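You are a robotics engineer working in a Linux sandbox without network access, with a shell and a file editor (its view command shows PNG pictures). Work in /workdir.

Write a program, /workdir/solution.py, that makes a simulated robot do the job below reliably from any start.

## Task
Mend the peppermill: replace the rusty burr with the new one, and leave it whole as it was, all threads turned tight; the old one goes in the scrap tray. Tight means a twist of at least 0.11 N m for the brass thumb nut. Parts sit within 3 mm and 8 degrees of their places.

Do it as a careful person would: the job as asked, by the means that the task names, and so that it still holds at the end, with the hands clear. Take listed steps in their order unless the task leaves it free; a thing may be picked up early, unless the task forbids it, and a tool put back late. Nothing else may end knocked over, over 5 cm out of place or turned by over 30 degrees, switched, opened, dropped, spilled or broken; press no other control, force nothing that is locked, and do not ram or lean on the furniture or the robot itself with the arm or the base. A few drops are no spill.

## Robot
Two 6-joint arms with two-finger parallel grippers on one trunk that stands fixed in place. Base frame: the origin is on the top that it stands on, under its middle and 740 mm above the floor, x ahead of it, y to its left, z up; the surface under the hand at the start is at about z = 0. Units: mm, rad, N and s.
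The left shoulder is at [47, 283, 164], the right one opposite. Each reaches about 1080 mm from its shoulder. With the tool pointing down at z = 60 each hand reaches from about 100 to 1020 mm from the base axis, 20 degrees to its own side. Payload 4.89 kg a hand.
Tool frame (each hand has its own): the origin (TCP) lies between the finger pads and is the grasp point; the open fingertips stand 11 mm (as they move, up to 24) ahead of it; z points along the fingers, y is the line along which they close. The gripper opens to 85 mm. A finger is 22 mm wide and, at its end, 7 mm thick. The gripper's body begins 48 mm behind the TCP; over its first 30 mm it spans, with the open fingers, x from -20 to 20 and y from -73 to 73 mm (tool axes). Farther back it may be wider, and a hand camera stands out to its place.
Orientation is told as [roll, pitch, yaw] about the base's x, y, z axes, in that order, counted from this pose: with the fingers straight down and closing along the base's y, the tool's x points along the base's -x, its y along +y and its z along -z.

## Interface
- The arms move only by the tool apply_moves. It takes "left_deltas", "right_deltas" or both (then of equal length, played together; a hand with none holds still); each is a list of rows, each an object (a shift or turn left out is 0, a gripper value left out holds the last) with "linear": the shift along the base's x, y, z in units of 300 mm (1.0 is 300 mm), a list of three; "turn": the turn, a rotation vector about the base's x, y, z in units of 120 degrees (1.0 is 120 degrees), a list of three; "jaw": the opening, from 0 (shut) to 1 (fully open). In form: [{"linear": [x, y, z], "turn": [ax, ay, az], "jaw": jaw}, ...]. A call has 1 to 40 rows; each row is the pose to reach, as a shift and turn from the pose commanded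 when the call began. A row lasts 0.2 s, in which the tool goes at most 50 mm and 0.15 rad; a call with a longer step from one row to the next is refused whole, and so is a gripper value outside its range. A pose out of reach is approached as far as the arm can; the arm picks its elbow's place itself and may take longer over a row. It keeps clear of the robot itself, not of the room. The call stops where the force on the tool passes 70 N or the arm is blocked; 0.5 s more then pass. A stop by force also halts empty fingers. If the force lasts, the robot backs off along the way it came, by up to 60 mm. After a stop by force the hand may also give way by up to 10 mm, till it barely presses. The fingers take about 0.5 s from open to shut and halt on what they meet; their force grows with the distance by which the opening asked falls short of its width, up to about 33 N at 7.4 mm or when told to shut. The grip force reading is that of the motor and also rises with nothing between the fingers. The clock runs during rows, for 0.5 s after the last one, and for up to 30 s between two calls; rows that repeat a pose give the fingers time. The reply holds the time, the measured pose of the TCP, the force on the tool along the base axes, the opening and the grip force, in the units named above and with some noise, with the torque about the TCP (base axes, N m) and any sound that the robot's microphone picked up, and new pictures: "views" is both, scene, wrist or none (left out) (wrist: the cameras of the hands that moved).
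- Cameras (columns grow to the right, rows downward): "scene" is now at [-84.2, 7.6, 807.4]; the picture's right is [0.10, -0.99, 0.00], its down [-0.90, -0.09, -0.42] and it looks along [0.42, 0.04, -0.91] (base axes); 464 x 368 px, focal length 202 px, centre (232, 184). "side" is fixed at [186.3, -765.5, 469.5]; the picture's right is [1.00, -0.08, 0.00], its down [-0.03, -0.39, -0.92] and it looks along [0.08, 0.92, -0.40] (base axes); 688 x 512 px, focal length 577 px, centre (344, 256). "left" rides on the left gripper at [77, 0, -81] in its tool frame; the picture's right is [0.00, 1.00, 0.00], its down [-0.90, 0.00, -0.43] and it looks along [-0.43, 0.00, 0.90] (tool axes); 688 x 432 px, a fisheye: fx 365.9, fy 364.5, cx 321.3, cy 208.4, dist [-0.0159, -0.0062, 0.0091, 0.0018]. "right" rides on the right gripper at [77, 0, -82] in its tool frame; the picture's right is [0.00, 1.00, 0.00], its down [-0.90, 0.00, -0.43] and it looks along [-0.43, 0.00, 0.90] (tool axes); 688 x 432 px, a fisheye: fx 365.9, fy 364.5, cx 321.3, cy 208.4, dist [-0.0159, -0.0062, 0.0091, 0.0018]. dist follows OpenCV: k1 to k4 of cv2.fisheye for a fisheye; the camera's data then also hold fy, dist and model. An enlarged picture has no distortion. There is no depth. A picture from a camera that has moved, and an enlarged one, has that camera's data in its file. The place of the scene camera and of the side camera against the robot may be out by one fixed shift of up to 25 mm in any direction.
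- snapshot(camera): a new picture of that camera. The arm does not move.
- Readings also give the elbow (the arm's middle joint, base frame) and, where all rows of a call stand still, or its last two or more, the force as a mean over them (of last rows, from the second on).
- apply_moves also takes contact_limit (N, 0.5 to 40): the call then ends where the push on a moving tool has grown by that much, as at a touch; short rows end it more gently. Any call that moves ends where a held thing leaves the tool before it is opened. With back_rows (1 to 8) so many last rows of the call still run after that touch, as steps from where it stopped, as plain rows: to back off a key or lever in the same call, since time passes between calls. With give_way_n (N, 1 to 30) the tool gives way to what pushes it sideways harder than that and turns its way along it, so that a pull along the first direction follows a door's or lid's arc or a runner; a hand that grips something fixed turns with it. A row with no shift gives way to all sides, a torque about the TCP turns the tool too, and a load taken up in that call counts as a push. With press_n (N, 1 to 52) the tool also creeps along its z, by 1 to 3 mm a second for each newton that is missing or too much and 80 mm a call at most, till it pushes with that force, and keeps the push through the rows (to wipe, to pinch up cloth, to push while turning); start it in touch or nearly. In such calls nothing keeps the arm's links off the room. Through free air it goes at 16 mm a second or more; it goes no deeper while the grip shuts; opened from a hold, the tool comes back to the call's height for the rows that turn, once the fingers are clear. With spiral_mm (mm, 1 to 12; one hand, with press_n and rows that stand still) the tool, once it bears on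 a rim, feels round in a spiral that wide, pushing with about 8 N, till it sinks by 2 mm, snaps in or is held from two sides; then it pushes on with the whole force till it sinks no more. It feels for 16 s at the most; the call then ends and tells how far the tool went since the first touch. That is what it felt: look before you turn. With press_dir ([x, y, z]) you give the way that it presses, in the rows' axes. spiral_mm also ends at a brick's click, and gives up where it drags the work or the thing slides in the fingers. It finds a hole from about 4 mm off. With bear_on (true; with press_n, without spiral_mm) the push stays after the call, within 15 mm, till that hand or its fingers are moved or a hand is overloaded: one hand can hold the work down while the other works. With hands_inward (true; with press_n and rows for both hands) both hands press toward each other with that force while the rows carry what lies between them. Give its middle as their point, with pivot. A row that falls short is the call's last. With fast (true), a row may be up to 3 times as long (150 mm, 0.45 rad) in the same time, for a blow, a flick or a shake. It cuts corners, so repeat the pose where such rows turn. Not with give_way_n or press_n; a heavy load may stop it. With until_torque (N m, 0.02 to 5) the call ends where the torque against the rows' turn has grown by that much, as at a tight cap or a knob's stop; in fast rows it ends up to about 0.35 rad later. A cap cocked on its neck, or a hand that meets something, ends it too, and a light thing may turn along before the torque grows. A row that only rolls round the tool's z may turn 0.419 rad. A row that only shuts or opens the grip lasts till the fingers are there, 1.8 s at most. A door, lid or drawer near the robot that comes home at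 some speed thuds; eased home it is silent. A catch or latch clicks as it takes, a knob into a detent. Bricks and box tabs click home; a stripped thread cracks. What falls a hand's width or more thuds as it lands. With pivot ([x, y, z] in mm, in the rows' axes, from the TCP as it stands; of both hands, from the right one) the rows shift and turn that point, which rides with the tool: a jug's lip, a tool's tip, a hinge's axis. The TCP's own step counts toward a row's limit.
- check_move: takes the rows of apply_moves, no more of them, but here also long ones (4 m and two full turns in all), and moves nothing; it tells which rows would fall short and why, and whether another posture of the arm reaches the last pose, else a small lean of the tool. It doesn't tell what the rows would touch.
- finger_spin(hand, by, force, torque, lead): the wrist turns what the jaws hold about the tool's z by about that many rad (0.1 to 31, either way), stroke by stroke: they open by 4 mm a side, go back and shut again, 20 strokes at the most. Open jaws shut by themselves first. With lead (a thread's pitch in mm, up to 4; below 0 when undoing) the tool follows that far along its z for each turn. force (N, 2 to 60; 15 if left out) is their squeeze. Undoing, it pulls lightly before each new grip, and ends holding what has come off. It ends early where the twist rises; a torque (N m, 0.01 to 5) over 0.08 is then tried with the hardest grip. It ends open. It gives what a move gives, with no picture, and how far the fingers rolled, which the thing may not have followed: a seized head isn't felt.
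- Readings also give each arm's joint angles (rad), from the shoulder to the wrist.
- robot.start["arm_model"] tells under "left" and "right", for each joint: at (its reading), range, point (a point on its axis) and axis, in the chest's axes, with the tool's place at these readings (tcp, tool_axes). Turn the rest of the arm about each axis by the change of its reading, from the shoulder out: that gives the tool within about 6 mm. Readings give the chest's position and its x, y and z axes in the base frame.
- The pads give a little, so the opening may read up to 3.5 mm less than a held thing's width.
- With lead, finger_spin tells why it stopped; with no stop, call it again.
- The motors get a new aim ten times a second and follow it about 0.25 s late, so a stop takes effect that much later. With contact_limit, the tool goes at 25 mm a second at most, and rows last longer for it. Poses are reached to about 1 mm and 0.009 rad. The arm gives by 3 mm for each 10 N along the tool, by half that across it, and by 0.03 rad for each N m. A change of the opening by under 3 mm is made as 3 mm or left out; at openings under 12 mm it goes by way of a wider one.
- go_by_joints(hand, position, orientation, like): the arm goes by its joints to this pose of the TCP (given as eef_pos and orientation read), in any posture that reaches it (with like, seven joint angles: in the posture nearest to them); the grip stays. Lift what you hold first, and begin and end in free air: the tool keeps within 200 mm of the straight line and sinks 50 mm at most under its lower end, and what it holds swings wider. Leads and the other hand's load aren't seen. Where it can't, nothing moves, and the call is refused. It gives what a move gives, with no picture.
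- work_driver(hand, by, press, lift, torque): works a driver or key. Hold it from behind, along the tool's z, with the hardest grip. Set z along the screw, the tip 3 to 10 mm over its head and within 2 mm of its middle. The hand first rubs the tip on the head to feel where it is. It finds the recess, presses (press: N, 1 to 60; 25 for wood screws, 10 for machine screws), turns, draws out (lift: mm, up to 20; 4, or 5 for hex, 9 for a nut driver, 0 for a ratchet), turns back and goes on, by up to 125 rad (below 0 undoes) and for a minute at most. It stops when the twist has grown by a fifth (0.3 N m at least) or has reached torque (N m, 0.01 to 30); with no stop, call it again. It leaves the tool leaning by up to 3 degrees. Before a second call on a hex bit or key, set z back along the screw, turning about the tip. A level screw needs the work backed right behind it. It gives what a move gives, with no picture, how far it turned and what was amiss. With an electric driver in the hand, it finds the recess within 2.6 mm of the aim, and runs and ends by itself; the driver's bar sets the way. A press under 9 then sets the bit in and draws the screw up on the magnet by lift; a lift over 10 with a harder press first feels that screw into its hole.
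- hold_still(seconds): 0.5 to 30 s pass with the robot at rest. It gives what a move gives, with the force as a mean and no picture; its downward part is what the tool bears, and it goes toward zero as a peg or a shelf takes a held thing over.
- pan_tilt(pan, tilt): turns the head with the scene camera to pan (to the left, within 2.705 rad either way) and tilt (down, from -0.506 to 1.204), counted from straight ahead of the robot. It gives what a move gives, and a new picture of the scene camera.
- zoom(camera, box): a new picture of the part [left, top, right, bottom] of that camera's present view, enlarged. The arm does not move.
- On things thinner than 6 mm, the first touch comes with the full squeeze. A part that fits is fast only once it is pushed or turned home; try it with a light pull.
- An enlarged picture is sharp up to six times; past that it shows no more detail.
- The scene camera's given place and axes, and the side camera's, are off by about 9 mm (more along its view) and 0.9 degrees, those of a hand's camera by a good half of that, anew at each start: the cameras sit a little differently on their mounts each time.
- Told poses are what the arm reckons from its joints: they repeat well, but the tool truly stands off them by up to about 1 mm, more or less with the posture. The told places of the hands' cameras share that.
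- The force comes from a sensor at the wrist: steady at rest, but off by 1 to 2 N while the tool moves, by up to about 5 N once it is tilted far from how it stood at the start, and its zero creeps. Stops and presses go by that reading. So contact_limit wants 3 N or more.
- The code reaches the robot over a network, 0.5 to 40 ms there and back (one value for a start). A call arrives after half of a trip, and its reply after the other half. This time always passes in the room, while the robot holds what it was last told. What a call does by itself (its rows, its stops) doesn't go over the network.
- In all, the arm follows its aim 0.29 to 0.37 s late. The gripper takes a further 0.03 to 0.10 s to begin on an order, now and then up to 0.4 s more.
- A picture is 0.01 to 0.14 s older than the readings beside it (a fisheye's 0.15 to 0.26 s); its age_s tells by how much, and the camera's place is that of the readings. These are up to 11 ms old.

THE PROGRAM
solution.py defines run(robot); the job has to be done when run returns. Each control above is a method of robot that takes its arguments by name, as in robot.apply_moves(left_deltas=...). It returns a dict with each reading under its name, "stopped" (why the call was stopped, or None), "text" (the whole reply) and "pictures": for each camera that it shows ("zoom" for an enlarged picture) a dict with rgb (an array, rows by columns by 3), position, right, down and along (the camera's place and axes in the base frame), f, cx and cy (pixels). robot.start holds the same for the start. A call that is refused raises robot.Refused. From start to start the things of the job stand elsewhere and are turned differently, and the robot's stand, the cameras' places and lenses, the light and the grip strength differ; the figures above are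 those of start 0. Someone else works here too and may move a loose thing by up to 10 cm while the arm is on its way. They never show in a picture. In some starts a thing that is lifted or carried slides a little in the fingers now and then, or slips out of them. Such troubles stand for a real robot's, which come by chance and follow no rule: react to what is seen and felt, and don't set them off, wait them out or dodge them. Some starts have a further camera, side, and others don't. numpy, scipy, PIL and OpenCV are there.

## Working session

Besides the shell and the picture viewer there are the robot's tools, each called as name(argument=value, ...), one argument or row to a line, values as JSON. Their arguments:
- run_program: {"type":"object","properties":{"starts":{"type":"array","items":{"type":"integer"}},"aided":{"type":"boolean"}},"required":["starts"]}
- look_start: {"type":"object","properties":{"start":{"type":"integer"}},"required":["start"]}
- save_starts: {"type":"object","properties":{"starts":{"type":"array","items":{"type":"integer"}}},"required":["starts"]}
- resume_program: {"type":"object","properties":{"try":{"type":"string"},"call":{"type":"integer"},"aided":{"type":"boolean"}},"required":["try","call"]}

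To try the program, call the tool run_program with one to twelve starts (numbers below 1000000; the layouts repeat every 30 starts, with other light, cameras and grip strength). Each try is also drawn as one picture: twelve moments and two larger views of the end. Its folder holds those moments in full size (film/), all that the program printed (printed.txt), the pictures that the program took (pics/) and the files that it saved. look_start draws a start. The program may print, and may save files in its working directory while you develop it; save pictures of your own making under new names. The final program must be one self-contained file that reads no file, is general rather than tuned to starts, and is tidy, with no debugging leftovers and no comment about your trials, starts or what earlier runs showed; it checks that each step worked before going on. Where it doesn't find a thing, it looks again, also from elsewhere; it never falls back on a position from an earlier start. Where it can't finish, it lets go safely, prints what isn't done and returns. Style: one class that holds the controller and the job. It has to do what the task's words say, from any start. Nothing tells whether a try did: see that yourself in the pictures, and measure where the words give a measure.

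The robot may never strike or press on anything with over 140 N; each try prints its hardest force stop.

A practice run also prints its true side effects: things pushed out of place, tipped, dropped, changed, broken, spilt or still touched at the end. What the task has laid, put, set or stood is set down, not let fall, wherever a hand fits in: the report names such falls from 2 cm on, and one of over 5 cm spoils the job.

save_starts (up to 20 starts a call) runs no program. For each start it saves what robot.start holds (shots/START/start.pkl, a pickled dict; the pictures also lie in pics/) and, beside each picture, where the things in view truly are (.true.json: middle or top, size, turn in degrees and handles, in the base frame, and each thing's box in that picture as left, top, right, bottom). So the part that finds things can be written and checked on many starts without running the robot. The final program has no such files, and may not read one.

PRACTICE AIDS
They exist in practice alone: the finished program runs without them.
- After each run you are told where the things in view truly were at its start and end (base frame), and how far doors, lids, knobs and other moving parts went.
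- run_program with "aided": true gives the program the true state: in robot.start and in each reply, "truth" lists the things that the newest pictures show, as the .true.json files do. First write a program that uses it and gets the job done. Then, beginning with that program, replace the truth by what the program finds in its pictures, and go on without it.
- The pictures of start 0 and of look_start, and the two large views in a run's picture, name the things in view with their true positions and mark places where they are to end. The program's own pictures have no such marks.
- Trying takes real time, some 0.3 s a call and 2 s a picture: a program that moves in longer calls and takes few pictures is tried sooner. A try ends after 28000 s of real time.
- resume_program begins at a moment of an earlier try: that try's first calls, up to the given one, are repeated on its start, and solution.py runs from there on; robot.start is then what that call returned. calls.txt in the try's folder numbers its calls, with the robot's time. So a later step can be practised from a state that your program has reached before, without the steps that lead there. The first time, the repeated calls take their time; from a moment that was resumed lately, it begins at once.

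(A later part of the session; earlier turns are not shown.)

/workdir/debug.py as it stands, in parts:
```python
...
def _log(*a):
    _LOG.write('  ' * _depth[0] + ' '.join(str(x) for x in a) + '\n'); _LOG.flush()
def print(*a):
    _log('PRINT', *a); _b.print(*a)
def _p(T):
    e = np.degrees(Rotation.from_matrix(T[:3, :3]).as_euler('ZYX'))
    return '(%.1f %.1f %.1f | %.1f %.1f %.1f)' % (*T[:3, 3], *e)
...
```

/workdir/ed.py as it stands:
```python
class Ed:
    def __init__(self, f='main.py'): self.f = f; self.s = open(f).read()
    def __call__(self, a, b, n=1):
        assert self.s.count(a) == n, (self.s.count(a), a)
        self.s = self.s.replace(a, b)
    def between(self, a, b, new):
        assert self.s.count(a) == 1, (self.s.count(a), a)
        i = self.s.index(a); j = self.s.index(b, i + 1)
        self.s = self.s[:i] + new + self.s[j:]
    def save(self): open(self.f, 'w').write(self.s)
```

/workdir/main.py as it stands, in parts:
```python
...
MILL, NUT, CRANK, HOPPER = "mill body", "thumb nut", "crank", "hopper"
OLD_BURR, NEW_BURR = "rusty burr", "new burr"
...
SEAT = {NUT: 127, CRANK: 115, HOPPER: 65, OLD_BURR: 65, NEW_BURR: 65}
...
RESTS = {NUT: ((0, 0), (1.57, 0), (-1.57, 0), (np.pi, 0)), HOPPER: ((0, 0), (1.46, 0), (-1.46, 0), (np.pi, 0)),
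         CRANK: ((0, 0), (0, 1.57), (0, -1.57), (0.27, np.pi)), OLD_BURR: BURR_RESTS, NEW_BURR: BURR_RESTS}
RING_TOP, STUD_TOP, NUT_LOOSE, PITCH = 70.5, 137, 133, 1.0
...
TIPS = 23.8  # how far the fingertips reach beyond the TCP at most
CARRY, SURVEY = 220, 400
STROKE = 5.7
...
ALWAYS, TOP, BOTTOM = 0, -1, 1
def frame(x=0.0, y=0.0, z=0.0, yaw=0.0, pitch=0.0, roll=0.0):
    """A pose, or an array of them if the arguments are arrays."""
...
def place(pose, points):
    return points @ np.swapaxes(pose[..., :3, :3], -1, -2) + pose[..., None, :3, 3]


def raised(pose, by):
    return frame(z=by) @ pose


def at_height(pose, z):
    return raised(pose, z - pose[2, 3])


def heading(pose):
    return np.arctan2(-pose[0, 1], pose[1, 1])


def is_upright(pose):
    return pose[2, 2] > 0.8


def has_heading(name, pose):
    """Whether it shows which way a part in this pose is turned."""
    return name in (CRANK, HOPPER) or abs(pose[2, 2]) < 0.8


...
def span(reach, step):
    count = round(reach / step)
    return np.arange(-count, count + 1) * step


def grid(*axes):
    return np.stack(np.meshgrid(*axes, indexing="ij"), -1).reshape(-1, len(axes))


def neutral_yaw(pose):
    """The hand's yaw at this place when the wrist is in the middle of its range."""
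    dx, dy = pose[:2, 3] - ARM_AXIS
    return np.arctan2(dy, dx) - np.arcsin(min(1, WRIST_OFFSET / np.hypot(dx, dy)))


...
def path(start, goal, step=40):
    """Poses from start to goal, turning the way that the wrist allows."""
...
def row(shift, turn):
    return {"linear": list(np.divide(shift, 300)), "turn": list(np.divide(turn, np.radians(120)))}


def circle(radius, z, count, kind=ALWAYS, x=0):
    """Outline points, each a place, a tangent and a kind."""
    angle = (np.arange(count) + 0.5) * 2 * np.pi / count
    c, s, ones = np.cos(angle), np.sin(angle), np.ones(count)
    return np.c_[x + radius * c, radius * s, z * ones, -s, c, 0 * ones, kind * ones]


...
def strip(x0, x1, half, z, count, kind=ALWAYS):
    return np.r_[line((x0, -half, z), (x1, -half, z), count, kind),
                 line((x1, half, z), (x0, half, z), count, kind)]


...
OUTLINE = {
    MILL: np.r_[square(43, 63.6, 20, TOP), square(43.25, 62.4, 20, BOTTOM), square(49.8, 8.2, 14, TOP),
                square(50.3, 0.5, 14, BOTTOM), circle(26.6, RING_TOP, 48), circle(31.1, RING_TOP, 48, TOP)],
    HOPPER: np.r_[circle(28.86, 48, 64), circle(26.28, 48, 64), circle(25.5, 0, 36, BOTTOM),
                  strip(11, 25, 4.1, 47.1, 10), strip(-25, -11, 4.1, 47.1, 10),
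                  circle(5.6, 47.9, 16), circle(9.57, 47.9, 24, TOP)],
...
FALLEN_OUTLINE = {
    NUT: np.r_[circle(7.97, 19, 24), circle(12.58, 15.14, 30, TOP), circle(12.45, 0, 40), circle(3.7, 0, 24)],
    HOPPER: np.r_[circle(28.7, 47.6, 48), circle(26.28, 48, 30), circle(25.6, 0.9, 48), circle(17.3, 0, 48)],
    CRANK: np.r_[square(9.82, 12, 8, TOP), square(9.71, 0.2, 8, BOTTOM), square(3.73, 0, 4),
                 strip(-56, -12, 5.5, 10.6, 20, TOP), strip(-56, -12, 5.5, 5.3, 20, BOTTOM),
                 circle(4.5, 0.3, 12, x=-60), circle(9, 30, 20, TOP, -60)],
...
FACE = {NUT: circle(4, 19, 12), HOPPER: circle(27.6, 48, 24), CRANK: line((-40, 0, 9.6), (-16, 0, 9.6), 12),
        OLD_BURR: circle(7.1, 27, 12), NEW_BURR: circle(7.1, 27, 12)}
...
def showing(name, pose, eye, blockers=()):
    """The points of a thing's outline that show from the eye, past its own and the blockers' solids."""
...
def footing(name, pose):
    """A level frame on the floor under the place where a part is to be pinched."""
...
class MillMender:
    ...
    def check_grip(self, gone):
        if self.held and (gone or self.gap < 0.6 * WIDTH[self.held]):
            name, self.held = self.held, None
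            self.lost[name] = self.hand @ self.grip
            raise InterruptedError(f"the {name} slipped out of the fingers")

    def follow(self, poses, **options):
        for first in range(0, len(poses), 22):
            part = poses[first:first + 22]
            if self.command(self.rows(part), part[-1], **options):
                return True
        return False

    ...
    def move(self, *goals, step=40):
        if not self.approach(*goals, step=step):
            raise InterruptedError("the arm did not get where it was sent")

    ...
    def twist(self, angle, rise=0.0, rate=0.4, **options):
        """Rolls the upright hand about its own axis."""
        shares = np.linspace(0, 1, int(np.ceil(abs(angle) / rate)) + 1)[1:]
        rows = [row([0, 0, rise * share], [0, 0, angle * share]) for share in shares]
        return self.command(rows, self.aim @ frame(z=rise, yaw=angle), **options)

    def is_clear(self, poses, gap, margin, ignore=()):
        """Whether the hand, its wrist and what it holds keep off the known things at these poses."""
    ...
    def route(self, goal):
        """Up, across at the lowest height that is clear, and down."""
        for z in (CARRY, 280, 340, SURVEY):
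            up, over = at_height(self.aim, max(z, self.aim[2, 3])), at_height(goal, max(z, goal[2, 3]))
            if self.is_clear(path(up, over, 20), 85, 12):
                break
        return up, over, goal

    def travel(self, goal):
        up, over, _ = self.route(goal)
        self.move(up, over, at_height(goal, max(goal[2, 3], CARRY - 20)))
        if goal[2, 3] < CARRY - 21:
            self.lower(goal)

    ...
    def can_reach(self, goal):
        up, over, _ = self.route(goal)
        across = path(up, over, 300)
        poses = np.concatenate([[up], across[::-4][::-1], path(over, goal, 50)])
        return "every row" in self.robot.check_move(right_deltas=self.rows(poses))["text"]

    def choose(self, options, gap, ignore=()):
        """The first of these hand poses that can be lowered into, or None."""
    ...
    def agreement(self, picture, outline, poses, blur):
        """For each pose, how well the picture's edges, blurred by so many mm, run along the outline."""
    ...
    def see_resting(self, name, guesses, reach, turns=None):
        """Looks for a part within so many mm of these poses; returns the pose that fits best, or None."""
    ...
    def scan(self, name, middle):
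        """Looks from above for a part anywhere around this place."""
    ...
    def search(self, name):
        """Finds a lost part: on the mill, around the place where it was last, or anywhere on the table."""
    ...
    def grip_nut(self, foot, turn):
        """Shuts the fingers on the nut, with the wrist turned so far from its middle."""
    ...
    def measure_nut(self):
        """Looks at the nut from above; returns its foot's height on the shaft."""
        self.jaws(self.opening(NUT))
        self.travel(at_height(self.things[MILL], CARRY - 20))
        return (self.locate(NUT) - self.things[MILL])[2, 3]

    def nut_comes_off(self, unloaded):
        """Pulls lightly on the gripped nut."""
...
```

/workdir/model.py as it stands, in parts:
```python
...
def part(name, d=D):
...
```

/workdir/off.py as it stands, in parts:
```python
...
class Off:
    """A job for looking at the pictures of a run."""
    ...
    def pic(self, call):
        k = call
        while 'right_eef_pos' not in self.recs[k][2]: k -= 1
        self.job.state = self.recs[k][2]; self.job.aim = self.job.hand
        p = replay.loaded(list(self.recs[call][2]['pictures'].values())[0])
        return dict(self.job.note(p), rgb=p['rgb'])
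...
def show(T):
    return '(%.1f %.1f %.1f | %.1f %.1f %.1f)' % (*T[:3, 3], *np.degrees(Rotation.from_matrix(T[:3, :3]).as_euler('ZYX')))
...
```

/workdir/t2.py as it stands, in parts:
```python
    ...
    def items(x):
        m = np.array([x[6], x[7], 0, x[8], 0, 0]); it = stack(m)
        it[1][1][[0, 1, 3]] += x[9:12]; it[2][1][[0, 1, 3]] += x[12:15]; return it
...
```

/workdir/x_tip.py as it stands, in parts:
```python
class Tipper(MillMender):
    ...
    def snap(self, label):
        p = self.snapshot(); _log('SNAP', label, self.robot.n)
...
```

```bash
cd /workdir && cat > e12.py <<'E'
from ed import Ed
rep = Ed()
rep("BURR_RESTS = (0, 0), (1.57, 0), (-1.57, 0), (2.15, 0), (-2.15, 0), (np.pi, 0)", "BURR_RESTS = (0, 0), (1.57, 0), (2.15, 0), (np.pi, 0)")
rep("((0, 0), (1.57, 0), (-1.57, 0), (np.pi, 0)), HOPPER: ((0, 0), (1.46, 0), (-1.46, 0), (np.pi, 0))", "((0, 0), (1.57, 0), (np.pi, 0)), HOPPER: ((0, 0), (1.45, 0), (np.pi, 0))")
rep("return name in (CRANK, HOPPER) or abs(pose[2, 2]) < 0.8", "return name == CRANK or (-0.8 < pose[2, 2] and (name == HOPPER or not is_upright(pose)))")
rep('''            turn = (turns or min(reach / 50, 0.25)) if has_heading(name, guess) else 0.01
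            shifts = grid(span(reach, 1), span(reach, 1), [0], span(turn, max(turn / 16, 0.04)))
            sway = 0.002 if is_upright(guess) else 0.03
            fits.append(self.match(picture, name, guess, footing(name, guess), shifts, 0.7, (reach, reach, 0.4 if is_upright(guess) else 1, turn, sway, 0.002)))
''', '''            turn = min(reach / 35, 0.25) if has_heading(name, guess) else 0.01
            shifts = grid(span(reach, 1), span(reach, 1), [0], span(turn, 0.04))
            spread = (reach, reach, 0.4, turn, 0.002 if is_upright(guess) else 0.02, 0.002)
            fits.append(self.match(picture, name, guess, footing(name, guess), shifts, 0.7, spread))
''')
rep("def see_resting(self, name, guesses, reach, turns=None):", "def see_resting(self, name, guesses, reach):")
rep.between("def lying(name, turn):", "def footing(", '''def bounds(name, pose):
    """The lowest and the highest corner of the box round a part."""
    points = place(pose, FALLEN_OUTLINE[name][:, :3])
    return points.min(0), points.max(0)


def lying(name, turn):
    """The pose of a part, turned so, that lies on the floor with its middle over the origin."""
    low, high = bounds(name, turn)
    return frame(*-(low + high)[:2] / 2, -low[2]) @ turn


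def ways_to_lie(name, yaw):
    poses = []
    for pitch, roll in RESTS[name]:
        rest = frame(yaw=yaw, pitch=pitch, roll=roll)
        count = (48 if name == CRANK else 18) if has_heading(name, rest) else 1
        poses += [turn @ lying(name, rest) for turn in frame(yaw=np.arange(count) * 2 * np.pi / count)]
    return poses


''')
rep("place(pose, OUTLINE[name][:, :3])[:, 2].min(), yaw)", "bounds(name, pose)[0][2], yaw)")
rep("place(pose, OUTLINE[name][:, :3])[:, 2].max() + TIPS + 15", "bounds(name, pose)[1][2] + TIPS + 14")
rep("circle(15.3, 0, 40), circle(5.25, 0, 24)]", "circle(15.3, 0, 40), circle(5.25, 0, 24),\n                    circle(15.9, 17, 16, TOP)]")
rep("circle(25.6, 0.9, 48), circle(17.3, 0, 48)],", "circle(25.6, 0.9, 48), circle(17.3, 0, 48)],")
rep("circle(9, 30, 20, TOP, -60)],", "circle(9.5, 29.8, 20, TOP, -60)],")
rep.between('''        poses, scores = [], []
''', '''    def search(self''', '''        ways, eye = ways_to_lie(name, heading(self.lost[name])), np.array([0, 0, picture["camera"][2, 3]])
        outlines = [showing(name, way, eye) for way in ways]
        scores = np.array([self.agreement(picture, outline[::len(outline) // 70 + 1], frame(*cells.T) @ way, 1.2)
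                           for way, outline in zip(ways, outlines)])
        for _ in range(4):
            spot = cells[scores.max(0).argmax()]
            near = norm(cells - spot, axis=1) < 20
            guesses = [frame(*cells[near][scores[way, near].argmax()]) @ ways[way]
                       for way in np.argsort(-scores[:, near].max(1))[:20]]
            scores[:, near] = -1
            if self.see_resting(name, guesses, 7) is None:
                continue
            close = self.choose([frame(*spot[:2], z, neutral_yaw(frame(*spot)) + turn)
                                 for z in (spot[2] + 120, CARRY, 290) for turn in (0, 1.2, -1.2)], 85)
            if close is not None:
                self.travel(close)
                pose = self.see_resting(name, guesses, 7)
                if pose is not None:
                    self.things[name] = pose
                    del self.lost[name]
                    return True
        return False

''')
rep.save()
E
python3 e12.py && cat > t6.py <<'E'
from off import *
import time
N, A, B = Off('027_start16'), Off('028_start16'), Off('028_start14')
cases = [(N,184,186,191,NUT,'side'),(N,208,210,215,NUT,'down'),(A,179,181,186,HOPPER,'side'),(A,209,211,216,HOPPER,'down'),(A,239,241,246,OLD_BURR,'side'),(A,282,284,289,NEW_BURR,'side'),(A,313,315,320,NEW_BURR,'down'),
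  (B,213,215,220,CRANK,'side'),(B,275,277,282,HOPPER,'side'),(B,321,323,328,OLD_BURR,'side'),(B,353,355,360,OLD_BURR,'down')]
for O, s, z, z2, name, what in cases:
    job = O.job; zs = [O.pic(z), O.pic(z2)]; snap = O.pic(s); st = [0]
    job.look_from = lambda *a: None; job.snapshot = lambda: snap; job.zoom = lambda *a: (log.append([]), zs[st[0]])[1]
    job.choose = lambda o, g: o[0]; job.travel = lambda g: st.__setitem__(0, 1)
    job.lost = {name: frame()}; job.things = {k: v for k, v in job.things.items() if k not in FACE}; job.things[name] = frame()
    log = []
    def match(picture, nm, P, *a):
        r = MillMender.match(job, picture, nm, P, *a)
        log[-1].append((r[1], r[0])); return r
    job.match = match
    t = time.time(); ok = job.scan(name, snap['hand'][:2, 3])
    print(name, what, z, ok, show(job.things[name]), '%.1fs' % (time.time() - t))
    for L in log[-2:]:
        L.sort(key=lambda f: -f[0]); seen = []
        for q, P in L:
            if all(P[:3, 2] @ Q[:3, 2] < 0.93 for _, Q in seen): seen.append((q, P))
        print('    ', ' '.join('%d°@%d:%.2f' % (np.degrees(np.arccos(np.clip(P[2, 2], -1, 1))), np.degrees(np.arctan2(P[1, 2], P[0, 2])), q) for q, P in seen[:5]))
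E
python3 t6.py
```

```text
thumb nut side 186 True (183.9 94.5 12.5 | 63.4 90.0 -0.3) 4.4s
     90°@64:0.71 88°@-116:0.71 90°@154:0.58 90°@-26:0.57 89°@-161:0.40
     89°@63:0.94 90°@-116:0.70 90°@152:0.65 89°@-26:0.64 89°@176:0.53
thumb nut down 210 True (180.0 110.7 19.0 | 180.0 -0.0 180.0) 3.3s
     0°@-133:0.67 179°@-179:0.63 89°@170:0.45 90°@134:0.39 90°@-113:0.39
     179°@171:0.86 89°@-120:0.62 89°@140:0.60 89°@-19:0.54 89°@-46:0.54
hopper side 181 True (134.8 -109.2 25.3 | -20.8 83.2 -0.0) 7.8s
     82°@-20:0.80 82°@-118:0.41 82°@75:0.39 83°@171:0.35 0°@85:0.22
     83°@-20:0.74 83°@165:0.40 83°@64:0.37 83°@-110:0.30 0°@-165:0.26
hopper down 211 True (161.8 -121.9 48.2 | -180.0 0.1 180.0) 6.0s
     179°@-176:0.75 0°@60:0.38 83°@-67:0.26 82°@-139:0.25 82°@-163:0.23
     179°@2:0.80 0°@59:0.32 83°@-58:0.29 83°@-154:0.29 83°@-128:0.25
rusty burr side 241 True (441.4 -71.3 15.4 | 98.4 89.1 -0.0) 4.0s
     89°@97:0.94 89°@41:0.51 89°@-174:0.50 91°@5:0.50 90°@155:0.49
     89°@98:0.81 90°@-74:0.62 123°@89:0.44 123°@-156:0.44 89°@4:0.43
new burr side 284 True (402.9 -107.4 15.6 | -88.8 89.8 0.0) 5.3s
     90°@-89:0.64 89°@179:0.50 90°@91:0.45 90°@2:0.43 89°@59:0.31
     89°@-88:0.88 90°@-179:0.45 123°@167:0.43 90°@31:0.39 89°@93:0.37
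new burr down 315 True (400.4 -122.6 27.1 | -180.0 0.4 180.0) 4.0s
     179°@-179:0.91 90°@170:0.54 89°@120:0.53 90°@60:0.48 0°@8:0.47
     179°@0:0.95 90°@-87:0.45 89°@116:0.45 89°@-158:0.44 0°@-166:0.40
crank side 215 True (143.5 130.9 9.8 | 155.2 0.0 89.8) 12.6s
     90°@64:0.58 164°@-24:0.42 89°@-115:0.35 164°@154:0.33 0°@-90:0.28
     89°@65:0.69 90°@-116:0.42 164°@-29:0.35 164°@161:0.32 0°@-77:0.31
hopper side 277 True (416.6 168.0 24.9 | 118.7 82.8 0.0) 6.9s
     83°@118:0.70 83°@-59:0.48 83°@-148:0.47 83°@29:0.41 0°@-79:0.30
     82°@118:0.88 83°@-66:0.41 83°@24:0.38 82°@-147:0.34 0°@-57:0.33
rusty burr side 323 True (318.4 -125.8 15.6 | -87.8 89.8 0.1) 4.3s
     89°@-86:0.75 89°@4:0.54 91°@-175:0.48 90°@91:0.46 89°@126:0.37
     89°@-87:0.89 89°@172:0.50 89°@96:0.42 89°@-140:0.41 90°@22:0.40
rusty burr down 355 True (313.7 -132.4 27.1 | 180.0 0.4 180.0) 4.2s
     179°@-178:0.93 90°@98:0.54 90°@72:0.52 0°@75:0.50 89°@45:0.48
     179°@0:0.90 89°@141:0.52 90°@-67:0.48 0°@-169:0.44 90°@-131:0.44
```

```bash
cd /workdir && cat > e13.py <<'E'
from ed import Ed
rep = Ed()
rep.between('''        foot = self.measure_nut()
        for _ in range(10):
            unloaded''', '''        raise InterruptedError("the nut did not come off")''', '''        foot = self.measure_nut()
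        for stroke in range(11):
            unloaded, _ = self.grip_nut(min(foot, NUT_LOOSE), -STROKE / 2)
            if stroke or foot < NUT_LOOSE - 0.8:
                self.twist(STROKE, PITCH, until_torque=0.15 if foot > SEAT[NUT] + 2 else 1)
                foot += PITCH * STROKE / (2 * np.pi)
            if foot > NUT_LOOSE - 0.8 and self.nut_comes_off(unloaded):
                self.held, self.grip = NUT, frame(z=-TIPS - 2.5)
                self.move(raised(self.aim, 30), step=10)
                return
''')
rep.save()
E
python3 e13.py && cat > x_drop.py <<'E'

class Dropper(MillMender):
    rng = None; drops = 0; just = None
    def travel(self, goal):
        if self.held:
            if self.rng is None: self.rng = np.random.default_rng(int(abs(self.things[MILL][0, 3]) * 1000) + SEED)
            r = self.rng
            if self.drops < MAXDROPS and is_upright(self.grip) and self.just != self.held and r.random() < PDROP:
                self.drops += 1; self.just = self.held
                up, over, _ = self.route(goal)
                poses = np.concatenate([path(self.aim, up), path(up, over)])
                k = int(r.integers(max(len(poses) - len(path(up, over)) - 1, 0), len(poses)))
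                tilt = r.random() < PTILT
                if tilt:
                    k = len(poses) - 1 if self.on_shaft_before() else max(len(poses) - len(path(up, over)) - 1, 0)
                    self.follow(poses[:k + 1])
                    lean = self.aim @ frame(pitch=r.uniform(0.8, 1.25))
                    lean = at_height(lean, r.uniform(150, 220))
                    if self.is_clear(path(self.aim, lean), 85, 15) and self.can_reach(lean): self.move(lean)
                    self.state = self.robot.apply_moves(right_deltas=[{'jaw': 1}])
                else:
                    if k > 6: self.follow(poses[:k - 5]); poses = poses[k - 5:]; k = 5
                    poses = poses[:k + 3]
                    rows = self.rows(poses)
                    for w in rows[k:]: w['jaw'] = 1
                    self.state = self.robot.apply_moves(right_deltas=rows); self.aim = self.hand
                _log('DROP', self.held, 'tilt' if tilt else 'plain', _p(self.hand))
                self.check_grip(True)
            self.just = None if self.just != self.held else self.just
        super().travel(goal)
    def on_shaft_before(self):
        return norm((self.aim - self.things[MILL])[:2, 3]) < 30
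MillMender = Dropper
SEED, MAXDROPS, PDROP, PTILT = 0, 4, 0.5, 0.6
E
cat > summd.py <<'E'
import sys, re, glob
for d in sorted(glob.glob('runs/%s_*' % sys.argv[1]), key=lambda d: int(d.split('start')[1])):
    L = [l.strip() for l in open(d + '/log.txt')]; n = 0
    print('==', d, 'ok' if any('mended' in l for l in L) else 'FAIL', L[-1].split(' cpu')[0][4:])
    for l in L:
        m = re.match(r'(?:\.|>\w+ #)(\d+)', l)
        if m: n = int(m.group(1))
        if l.startswith('DROP'): print('  #%d' % n, re.sub(r' \|.*', ')', l))
        elif l.startswith('<search'): print('     #%d found' % n, re.sub(r'.*TRUTH#(\d+) [a-z ]*', r'T#\1', re.sub(r' z \[.*\] \|', '', re.sub(r' err.*', '', l))).replace('.0', ''))
        elif l.startswith('PRINT') and 'mended' not in l and 'slipped' not in l: print('     #%d' % n, l[6:].replace('; trying again', '')[:90])
        elif 'Traceback' in l or re.match(r'\w*Error', l): print('     ', l[:150])
        elif '!!' in l and re.search('blocked|hardest|stopped in row.*force', l) and 'stopped' in l: print('     #%d' % n, l.split('!!')[1][:150])
E
cat main.py debug.py x_drop.py > solution.py && python3 -c "import solution"
```

```text
(no output)
```

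run_program(
  starts=[25,26,27,28,29,20],
  aided=true,
)

```text
start 25: the program ran to its end; ended at 1009 s after 595 calls; force stops 0; side effects: none; picture: runs/029_start25/film.png
truly, at the start (base frame, mm): peppermill body middle [324.0, -7.0, 69.0], turned -151.0 degrees; new burr middle [190.0, -291.0, 19.0], turned -79.0 degrees; brass hopper middle [324.0, -7.0, 89.0], turned -151.0 degrees; mill crank middle [297.0, -21.0, 130.0], turned -151.0 degrees; brass thumb nut middle [324.0, -7.0, 137.0], turned -151.0 degrees; rusty burr middle [324.0, -7.0, 79.0], turned -151.0 degrees; mill scrap top [334.0, 287.0, 4.0], turned -77.0 degrees; peppermill leaflet middle [533.0, 44.0, 133.0], turned -89.0 degrees; scrap tray middle [334.0, 287.0, 11.0], turned -77.0 degrees
truly, at the end (base frame, mm): peppermill body middle [324.0, -7.0, 69.0], turned -151.0 degrees; new burr middle [324.0, -7.0, 79.0], turned -152.0 degrees; brass hopper middle [324.0, -8.0, 89.0], turned -151.0 degrees; mill crank middle [177.0, -196.0, 13.0], turned 125.0 degrees; brass thumb nut middle [250.0, 130.0, 10.0], turned 158.0 degrees; rusty burr middle [335.0, 287.0, 18.0], turned -72.0 degrees; mill scrap top [334.0, 287.0, 4.0], turned -77.0 degrees; peppermill leaflet middle [533.0, 44.0, 133.0], turned -89.0 degrees; blue spares tray middle [190.0, -294.0, 6.0], turned -80.0 degrees
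the hopper slipped out of the fingers; trying again
the crank is not where it was; trying again
the crank slipped out of the fingers; trying again
the crank slipped out of the fingers; trying again
the crank slipped out of the fingers; trying again
the crank is not where it was; trying again
the crank is not where it was; trying again
the crank is not where it was; trying again
the crank slipped out of the fingers; trying again
Stopped: the hand cannot get at the crank. Not done: fit the crank, fit the thumb nut, tighten the thumb nut.

start 26: the program ran to its end; ended at 472 s after 345 calls; force stops 0; side effects: none; picture: runs/029_start26/film.png
truly, at the start (base frame, mm): peppermill body middle [221.0, -10.0, 69.0], turned -69.0 degrees; new burr middle [272.0, -221.0, 19.0], turned -102.0 degrees; brass hopper middle [221.0, -10.0, 89.0], turned -69.0 degrees; mill crank middle [232.0, -39.0, 130.0], turned -69.0 degrees; brass thumb nut middle [221.0, -10.0, 137.0], turned -69.0 degrees; rusty burr middle [221.0, -10.0, 79.0], turned -69.0 degrees; mill scrap top [195.0, 268.0, 4.0], turned -114.0 degrees; peppermill leaflet middle [487.0, -15.0, 133.0], turned -88.0 degrees; blue spares tray middle [272.0, -221.0, 6.0], turned -102.0 degrees
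truly, at the end (base frame, mm): peppermill body middle [221.0, -10.0, 69.0], turned -69.0 degrees; new burr middle [272.0, -221.0, 19.0], turned -102.0 degrees; brass hopper middle [221.0, -10.0, 89.0], turned -69.0 degrees; mill crank middle [95.0, 221.0, 15.0], turned 17.0 degrees; brass thumb nut middle [126.0, -151.0, 10.0], turned 7.0 degrees; rusty burr middle [221.0, -10.0, 79.0], turned -69.0 degrees; mill scrap top [198.0, 277.0, 4.0], turned -118.0 degrees; blue spares tray middle [272.0, -221.0, 6.0], turned -102.0 degrees; peppermill leaflet middle [487.0, -15.0, 133.0], turned -88.0 degrees
the thumb nut slipped out of the fingers; trying again
the thumb nut is not where it was; trying again
the crank slipped out of the fingers; trying again
Stopped: the crank was not found. Not done: take off the crank, take off the hopper, scrap the rusty burr, fit the new burr, fit the hopper, fit the crank, fit the thumb nut, tighten the thumb nut.

start 27: the program ran to its end; ended at 786 s after 502 calls; force stops 0; side effects: none; picture: runs/029_start27/film.png
truly, at the start (base frame, mm): peppermill body middle [283.0, 65.0, 69.0], turned -73.0 degrees; new burr middle [221.0, -292.0, 19.0], turned -100.0 degrees; brass hopper middle [283.0, 65.0, 89.0], turned -73.0 degrees; mill crank middle [291.0, 36.0, 130.0], turned -73.0 degrees; brass thumb nut middle [283.0, 65.0, 137.0], turned -73.0 degrees; rusty burr middle [283.0, 65.0, 79.0], turned -73.0 degrees; mill scrap top [234.0, 275.0, 4.0], turned -60.0 degrees; peppermill leaflet middle [471.0, 55.0, 133.0], turned -92.0 degrees
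truly, at the end (base frame, mm): peppermill body middle [283.0, 65.0, 69.0], turned -73.0 degrees; new burr middle [283.0, 66.0, 79.0], turned -72.0 degrees; brass hopper middle [282.0, 65.0, 89.0], turned -73.0 degrees; mill crank middle [292.0, 36.0, 130.0], turned -74.0 degrees; brass thumb nut middle [283.0, 65.0, 136.0], turned -73.0 degrees; rusty burr middle [235.0, 276.0, 18.0], turned -77.0 degrees; mill scrap top [234.0, 275.0, 4.0], turned -60.0 degrees; peppermill leaflet middle [471.0, 55.0, 133.0], turned -92.0 degrees; scrap tray middle [234.0, 275.0, 11.0], turned -60.0 degrees
the crank slipped out of the fingers; trying again
the crank is not where it was; trying again
the thumb nut slipped out of the fingers; trying again
The mill is mended.

start 28: the program ran to its end; ended at 360 s after 210 calls; force stops 0; side effects: none; picture: runs/029_start28/film.png
truly, at the start (base frame, mm): peppermill body middle [317.0, -179.0, 69.0], turned -93.0 degrees; new burr middle [253.0, -389.0, 19.0], turned -114.0 degrees; brass hopper middle [317.0, -179.0, 89.0], turned -93.0 degrees; mill crank middle [315.0, -210.0, 130.0], turned -93.0 degrees; brass thumb nut middle [317.0, -179.0, 137.0], turned -93.0 degrees; rusty burr middle [317.0, -179.0, 79.0], turned -93.0 degrees; mill scrap top [195.0, 239.0, 4.0], turned -84.0 degrees; peppermill leaflet middle [504.0, -8.0, 133.0], turned -84.0 degrees; blue spares tray middle [253.0, -389.0, 6.0], turned -114.0 degrees
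truly, at the end (base frame, mm): peppermill body middle [316.0, -179.0, 69.0], turned -93.0 degrees; new burr middle [253.0, -389.0, 19.0], turned -114.0 degrees; brass hopper middle [316.0, -179.0, 89.0], turned -93.0 degrees; mill crank middle [170.0, -390.0, 10.0], turned 167.0 degrees; brass thumb nut middle [319.0, -102.0, 10.0], turned 1.0 degrees; rusty burr middle [316.0, -179.0, 79.0], turned -93.0 degrees; mill scrap top [195.0, 239.0, 4.0], turned -84.0 degrees; peppermill leaflet middle [504.0, -8.0, 133.0], turned -84.0 degrees; blue spares tray middle [254.0, -391.0, 6.0], turned -114.0 degrees
the thumb nut slipped out of the fingers; trying again
the crank slipped out of the fingers; trying again
the crank is not where it was; trying again
Stopped: the hand cannot get at the crank. Not done: take off the crank, take off the hopper, scrap the rusty burr, fit the new burr, fit the hopper, fit the crank, fit the thumb nut, tighten the thumb nut.

start 29: the program ran to its end; ended at 447 s after 286 calls; force stops 0; side effects: none; picture: runs/029_start29/film.png
truly, at the start (base frame, mm): peppermill body middle [295.0, -28.0, 69.0], turned -82.0 degrees; new burr middle [234.0, -287.0, 19.0], turned -101.0 degrees; brass hopper middle [295.0, -28.0, 89.0], turned -82.0 degrees; mill crank middle [299.0, -58.0, 130.0], turned -82.0 degrees; brass thumb nut middle [295.0, -28.0, 137.0], turned -82.0 degrees; rusty burr middle [295.0, -28.0, 79.0], turned -82.0 degrees; mill scrap top [226.0, 321.0, 4.0], turned -101.0 degrees; peppermill leaflet middle [514.0, -96.0, 133.0], turned -87.0 degrees; scrap tray middle [226.0, 321.0, 11.0], turned -101.0 degrees
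truly, at the end (base frame, mm): peppermill body middle [295.0, -28.0, 69.0], turned -82.0 degrees; new burr middle [196.0, -264.0, 20.0], turned 27.0 degrees; brass hopper middle [309.0, 161.0, 24.0], turned -82.0 degrees; mill crank middle [150.0, -126.0, 15.0], turned -85.0 degrees; brass thumb nut middle [243.0, 92.0, 10.0], turned -27.0 degrees; rusty burr middle [227.0, 321.0, 18.0], turned -77.0 degrees; mill scrap top [226.0, 321.0, 4.0], turned -101.0 degrees; blue spares tray middle [235.0, -284.0, 6.0], turned -101.0 degrees; peppermill leaflet middle [514.0, -96.0, 133.0], turned -87.0 degrees
the thumb nut slipped out of the fingers; trying again
the crank slipped out of the fingers; trying again
the crank is not where it was; trying again
the new burr slipped out of the fingers; trying again
Stopped: the hand cannot get at the new burr. Not done: fit the new burr, fit the hopper, fit the crank, fit the thumb nut, tighten the thumb nut.

start 20: the program ran to its end; ended at 212 s after 123 calls; force stops 0; side effects: none; picture: runs/029_start20/film.png
truly, at the start (base frame, mm): peppermill body middle [234.0, 101.0, 69.0], turned -149.0 degrees; new burr middle [207.0, -283.0, 19.0], turned -114.0 degrees; brass hopper middle [234.0, 101.0, 89.0], turned -149.0 degrees; mill crank middle [208.0, 86.0, 130.0], turned -149.0 degrees; brass thumb nut middle [234.0, 101.0, 137.0], turned -149.0 degrees; rusty burr middle [234.0, 101.0, 79.0], turned -149.0 degrees; mill scrap top [182.0, 276.0, 4.0], turned -69.0 degrees; peppermill leaflet middle [445.0, 45.0, 133.0], turned -95.0 degrees
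truly, at the end (base frame, mm): peppermill body middle [234.0, 101.0, 69.0], turned -149.0 degrees; new burr middle [207.0, -283.0, 19.0], turned -114.0 degrees; brass hopper middle [234.0, 101.0, 89.0], turned -149.0 degrees; mill crank middle [221.0, -73.0, 11.0], turned -46.0 degrees; brass thumb nut middle [253.0, -67.0, 10.0], turned 145.0 degrees; rusty burr middle [234.0, 101.0, 79.0], turned -149.0 degrees; mill scrap top [182.0, 276.0, 4.0], turned -69.0 degrees; peppermill leaflet middle [445.0, 45.0, 133.0], turned -95.0 degrees; blue spares tray middle [207.0, -283.0, 6.0], turned -114.0 degrees
the crank slipped out of the fingers; trying again
Stopped: the hand cannot get at the crank. Not done: take off the crank, take off the hopper, scrap the rusty burr, fit the new burr, fit the hopper, fit the crank, fit the thumb nut, tighten the thumb nut.
```

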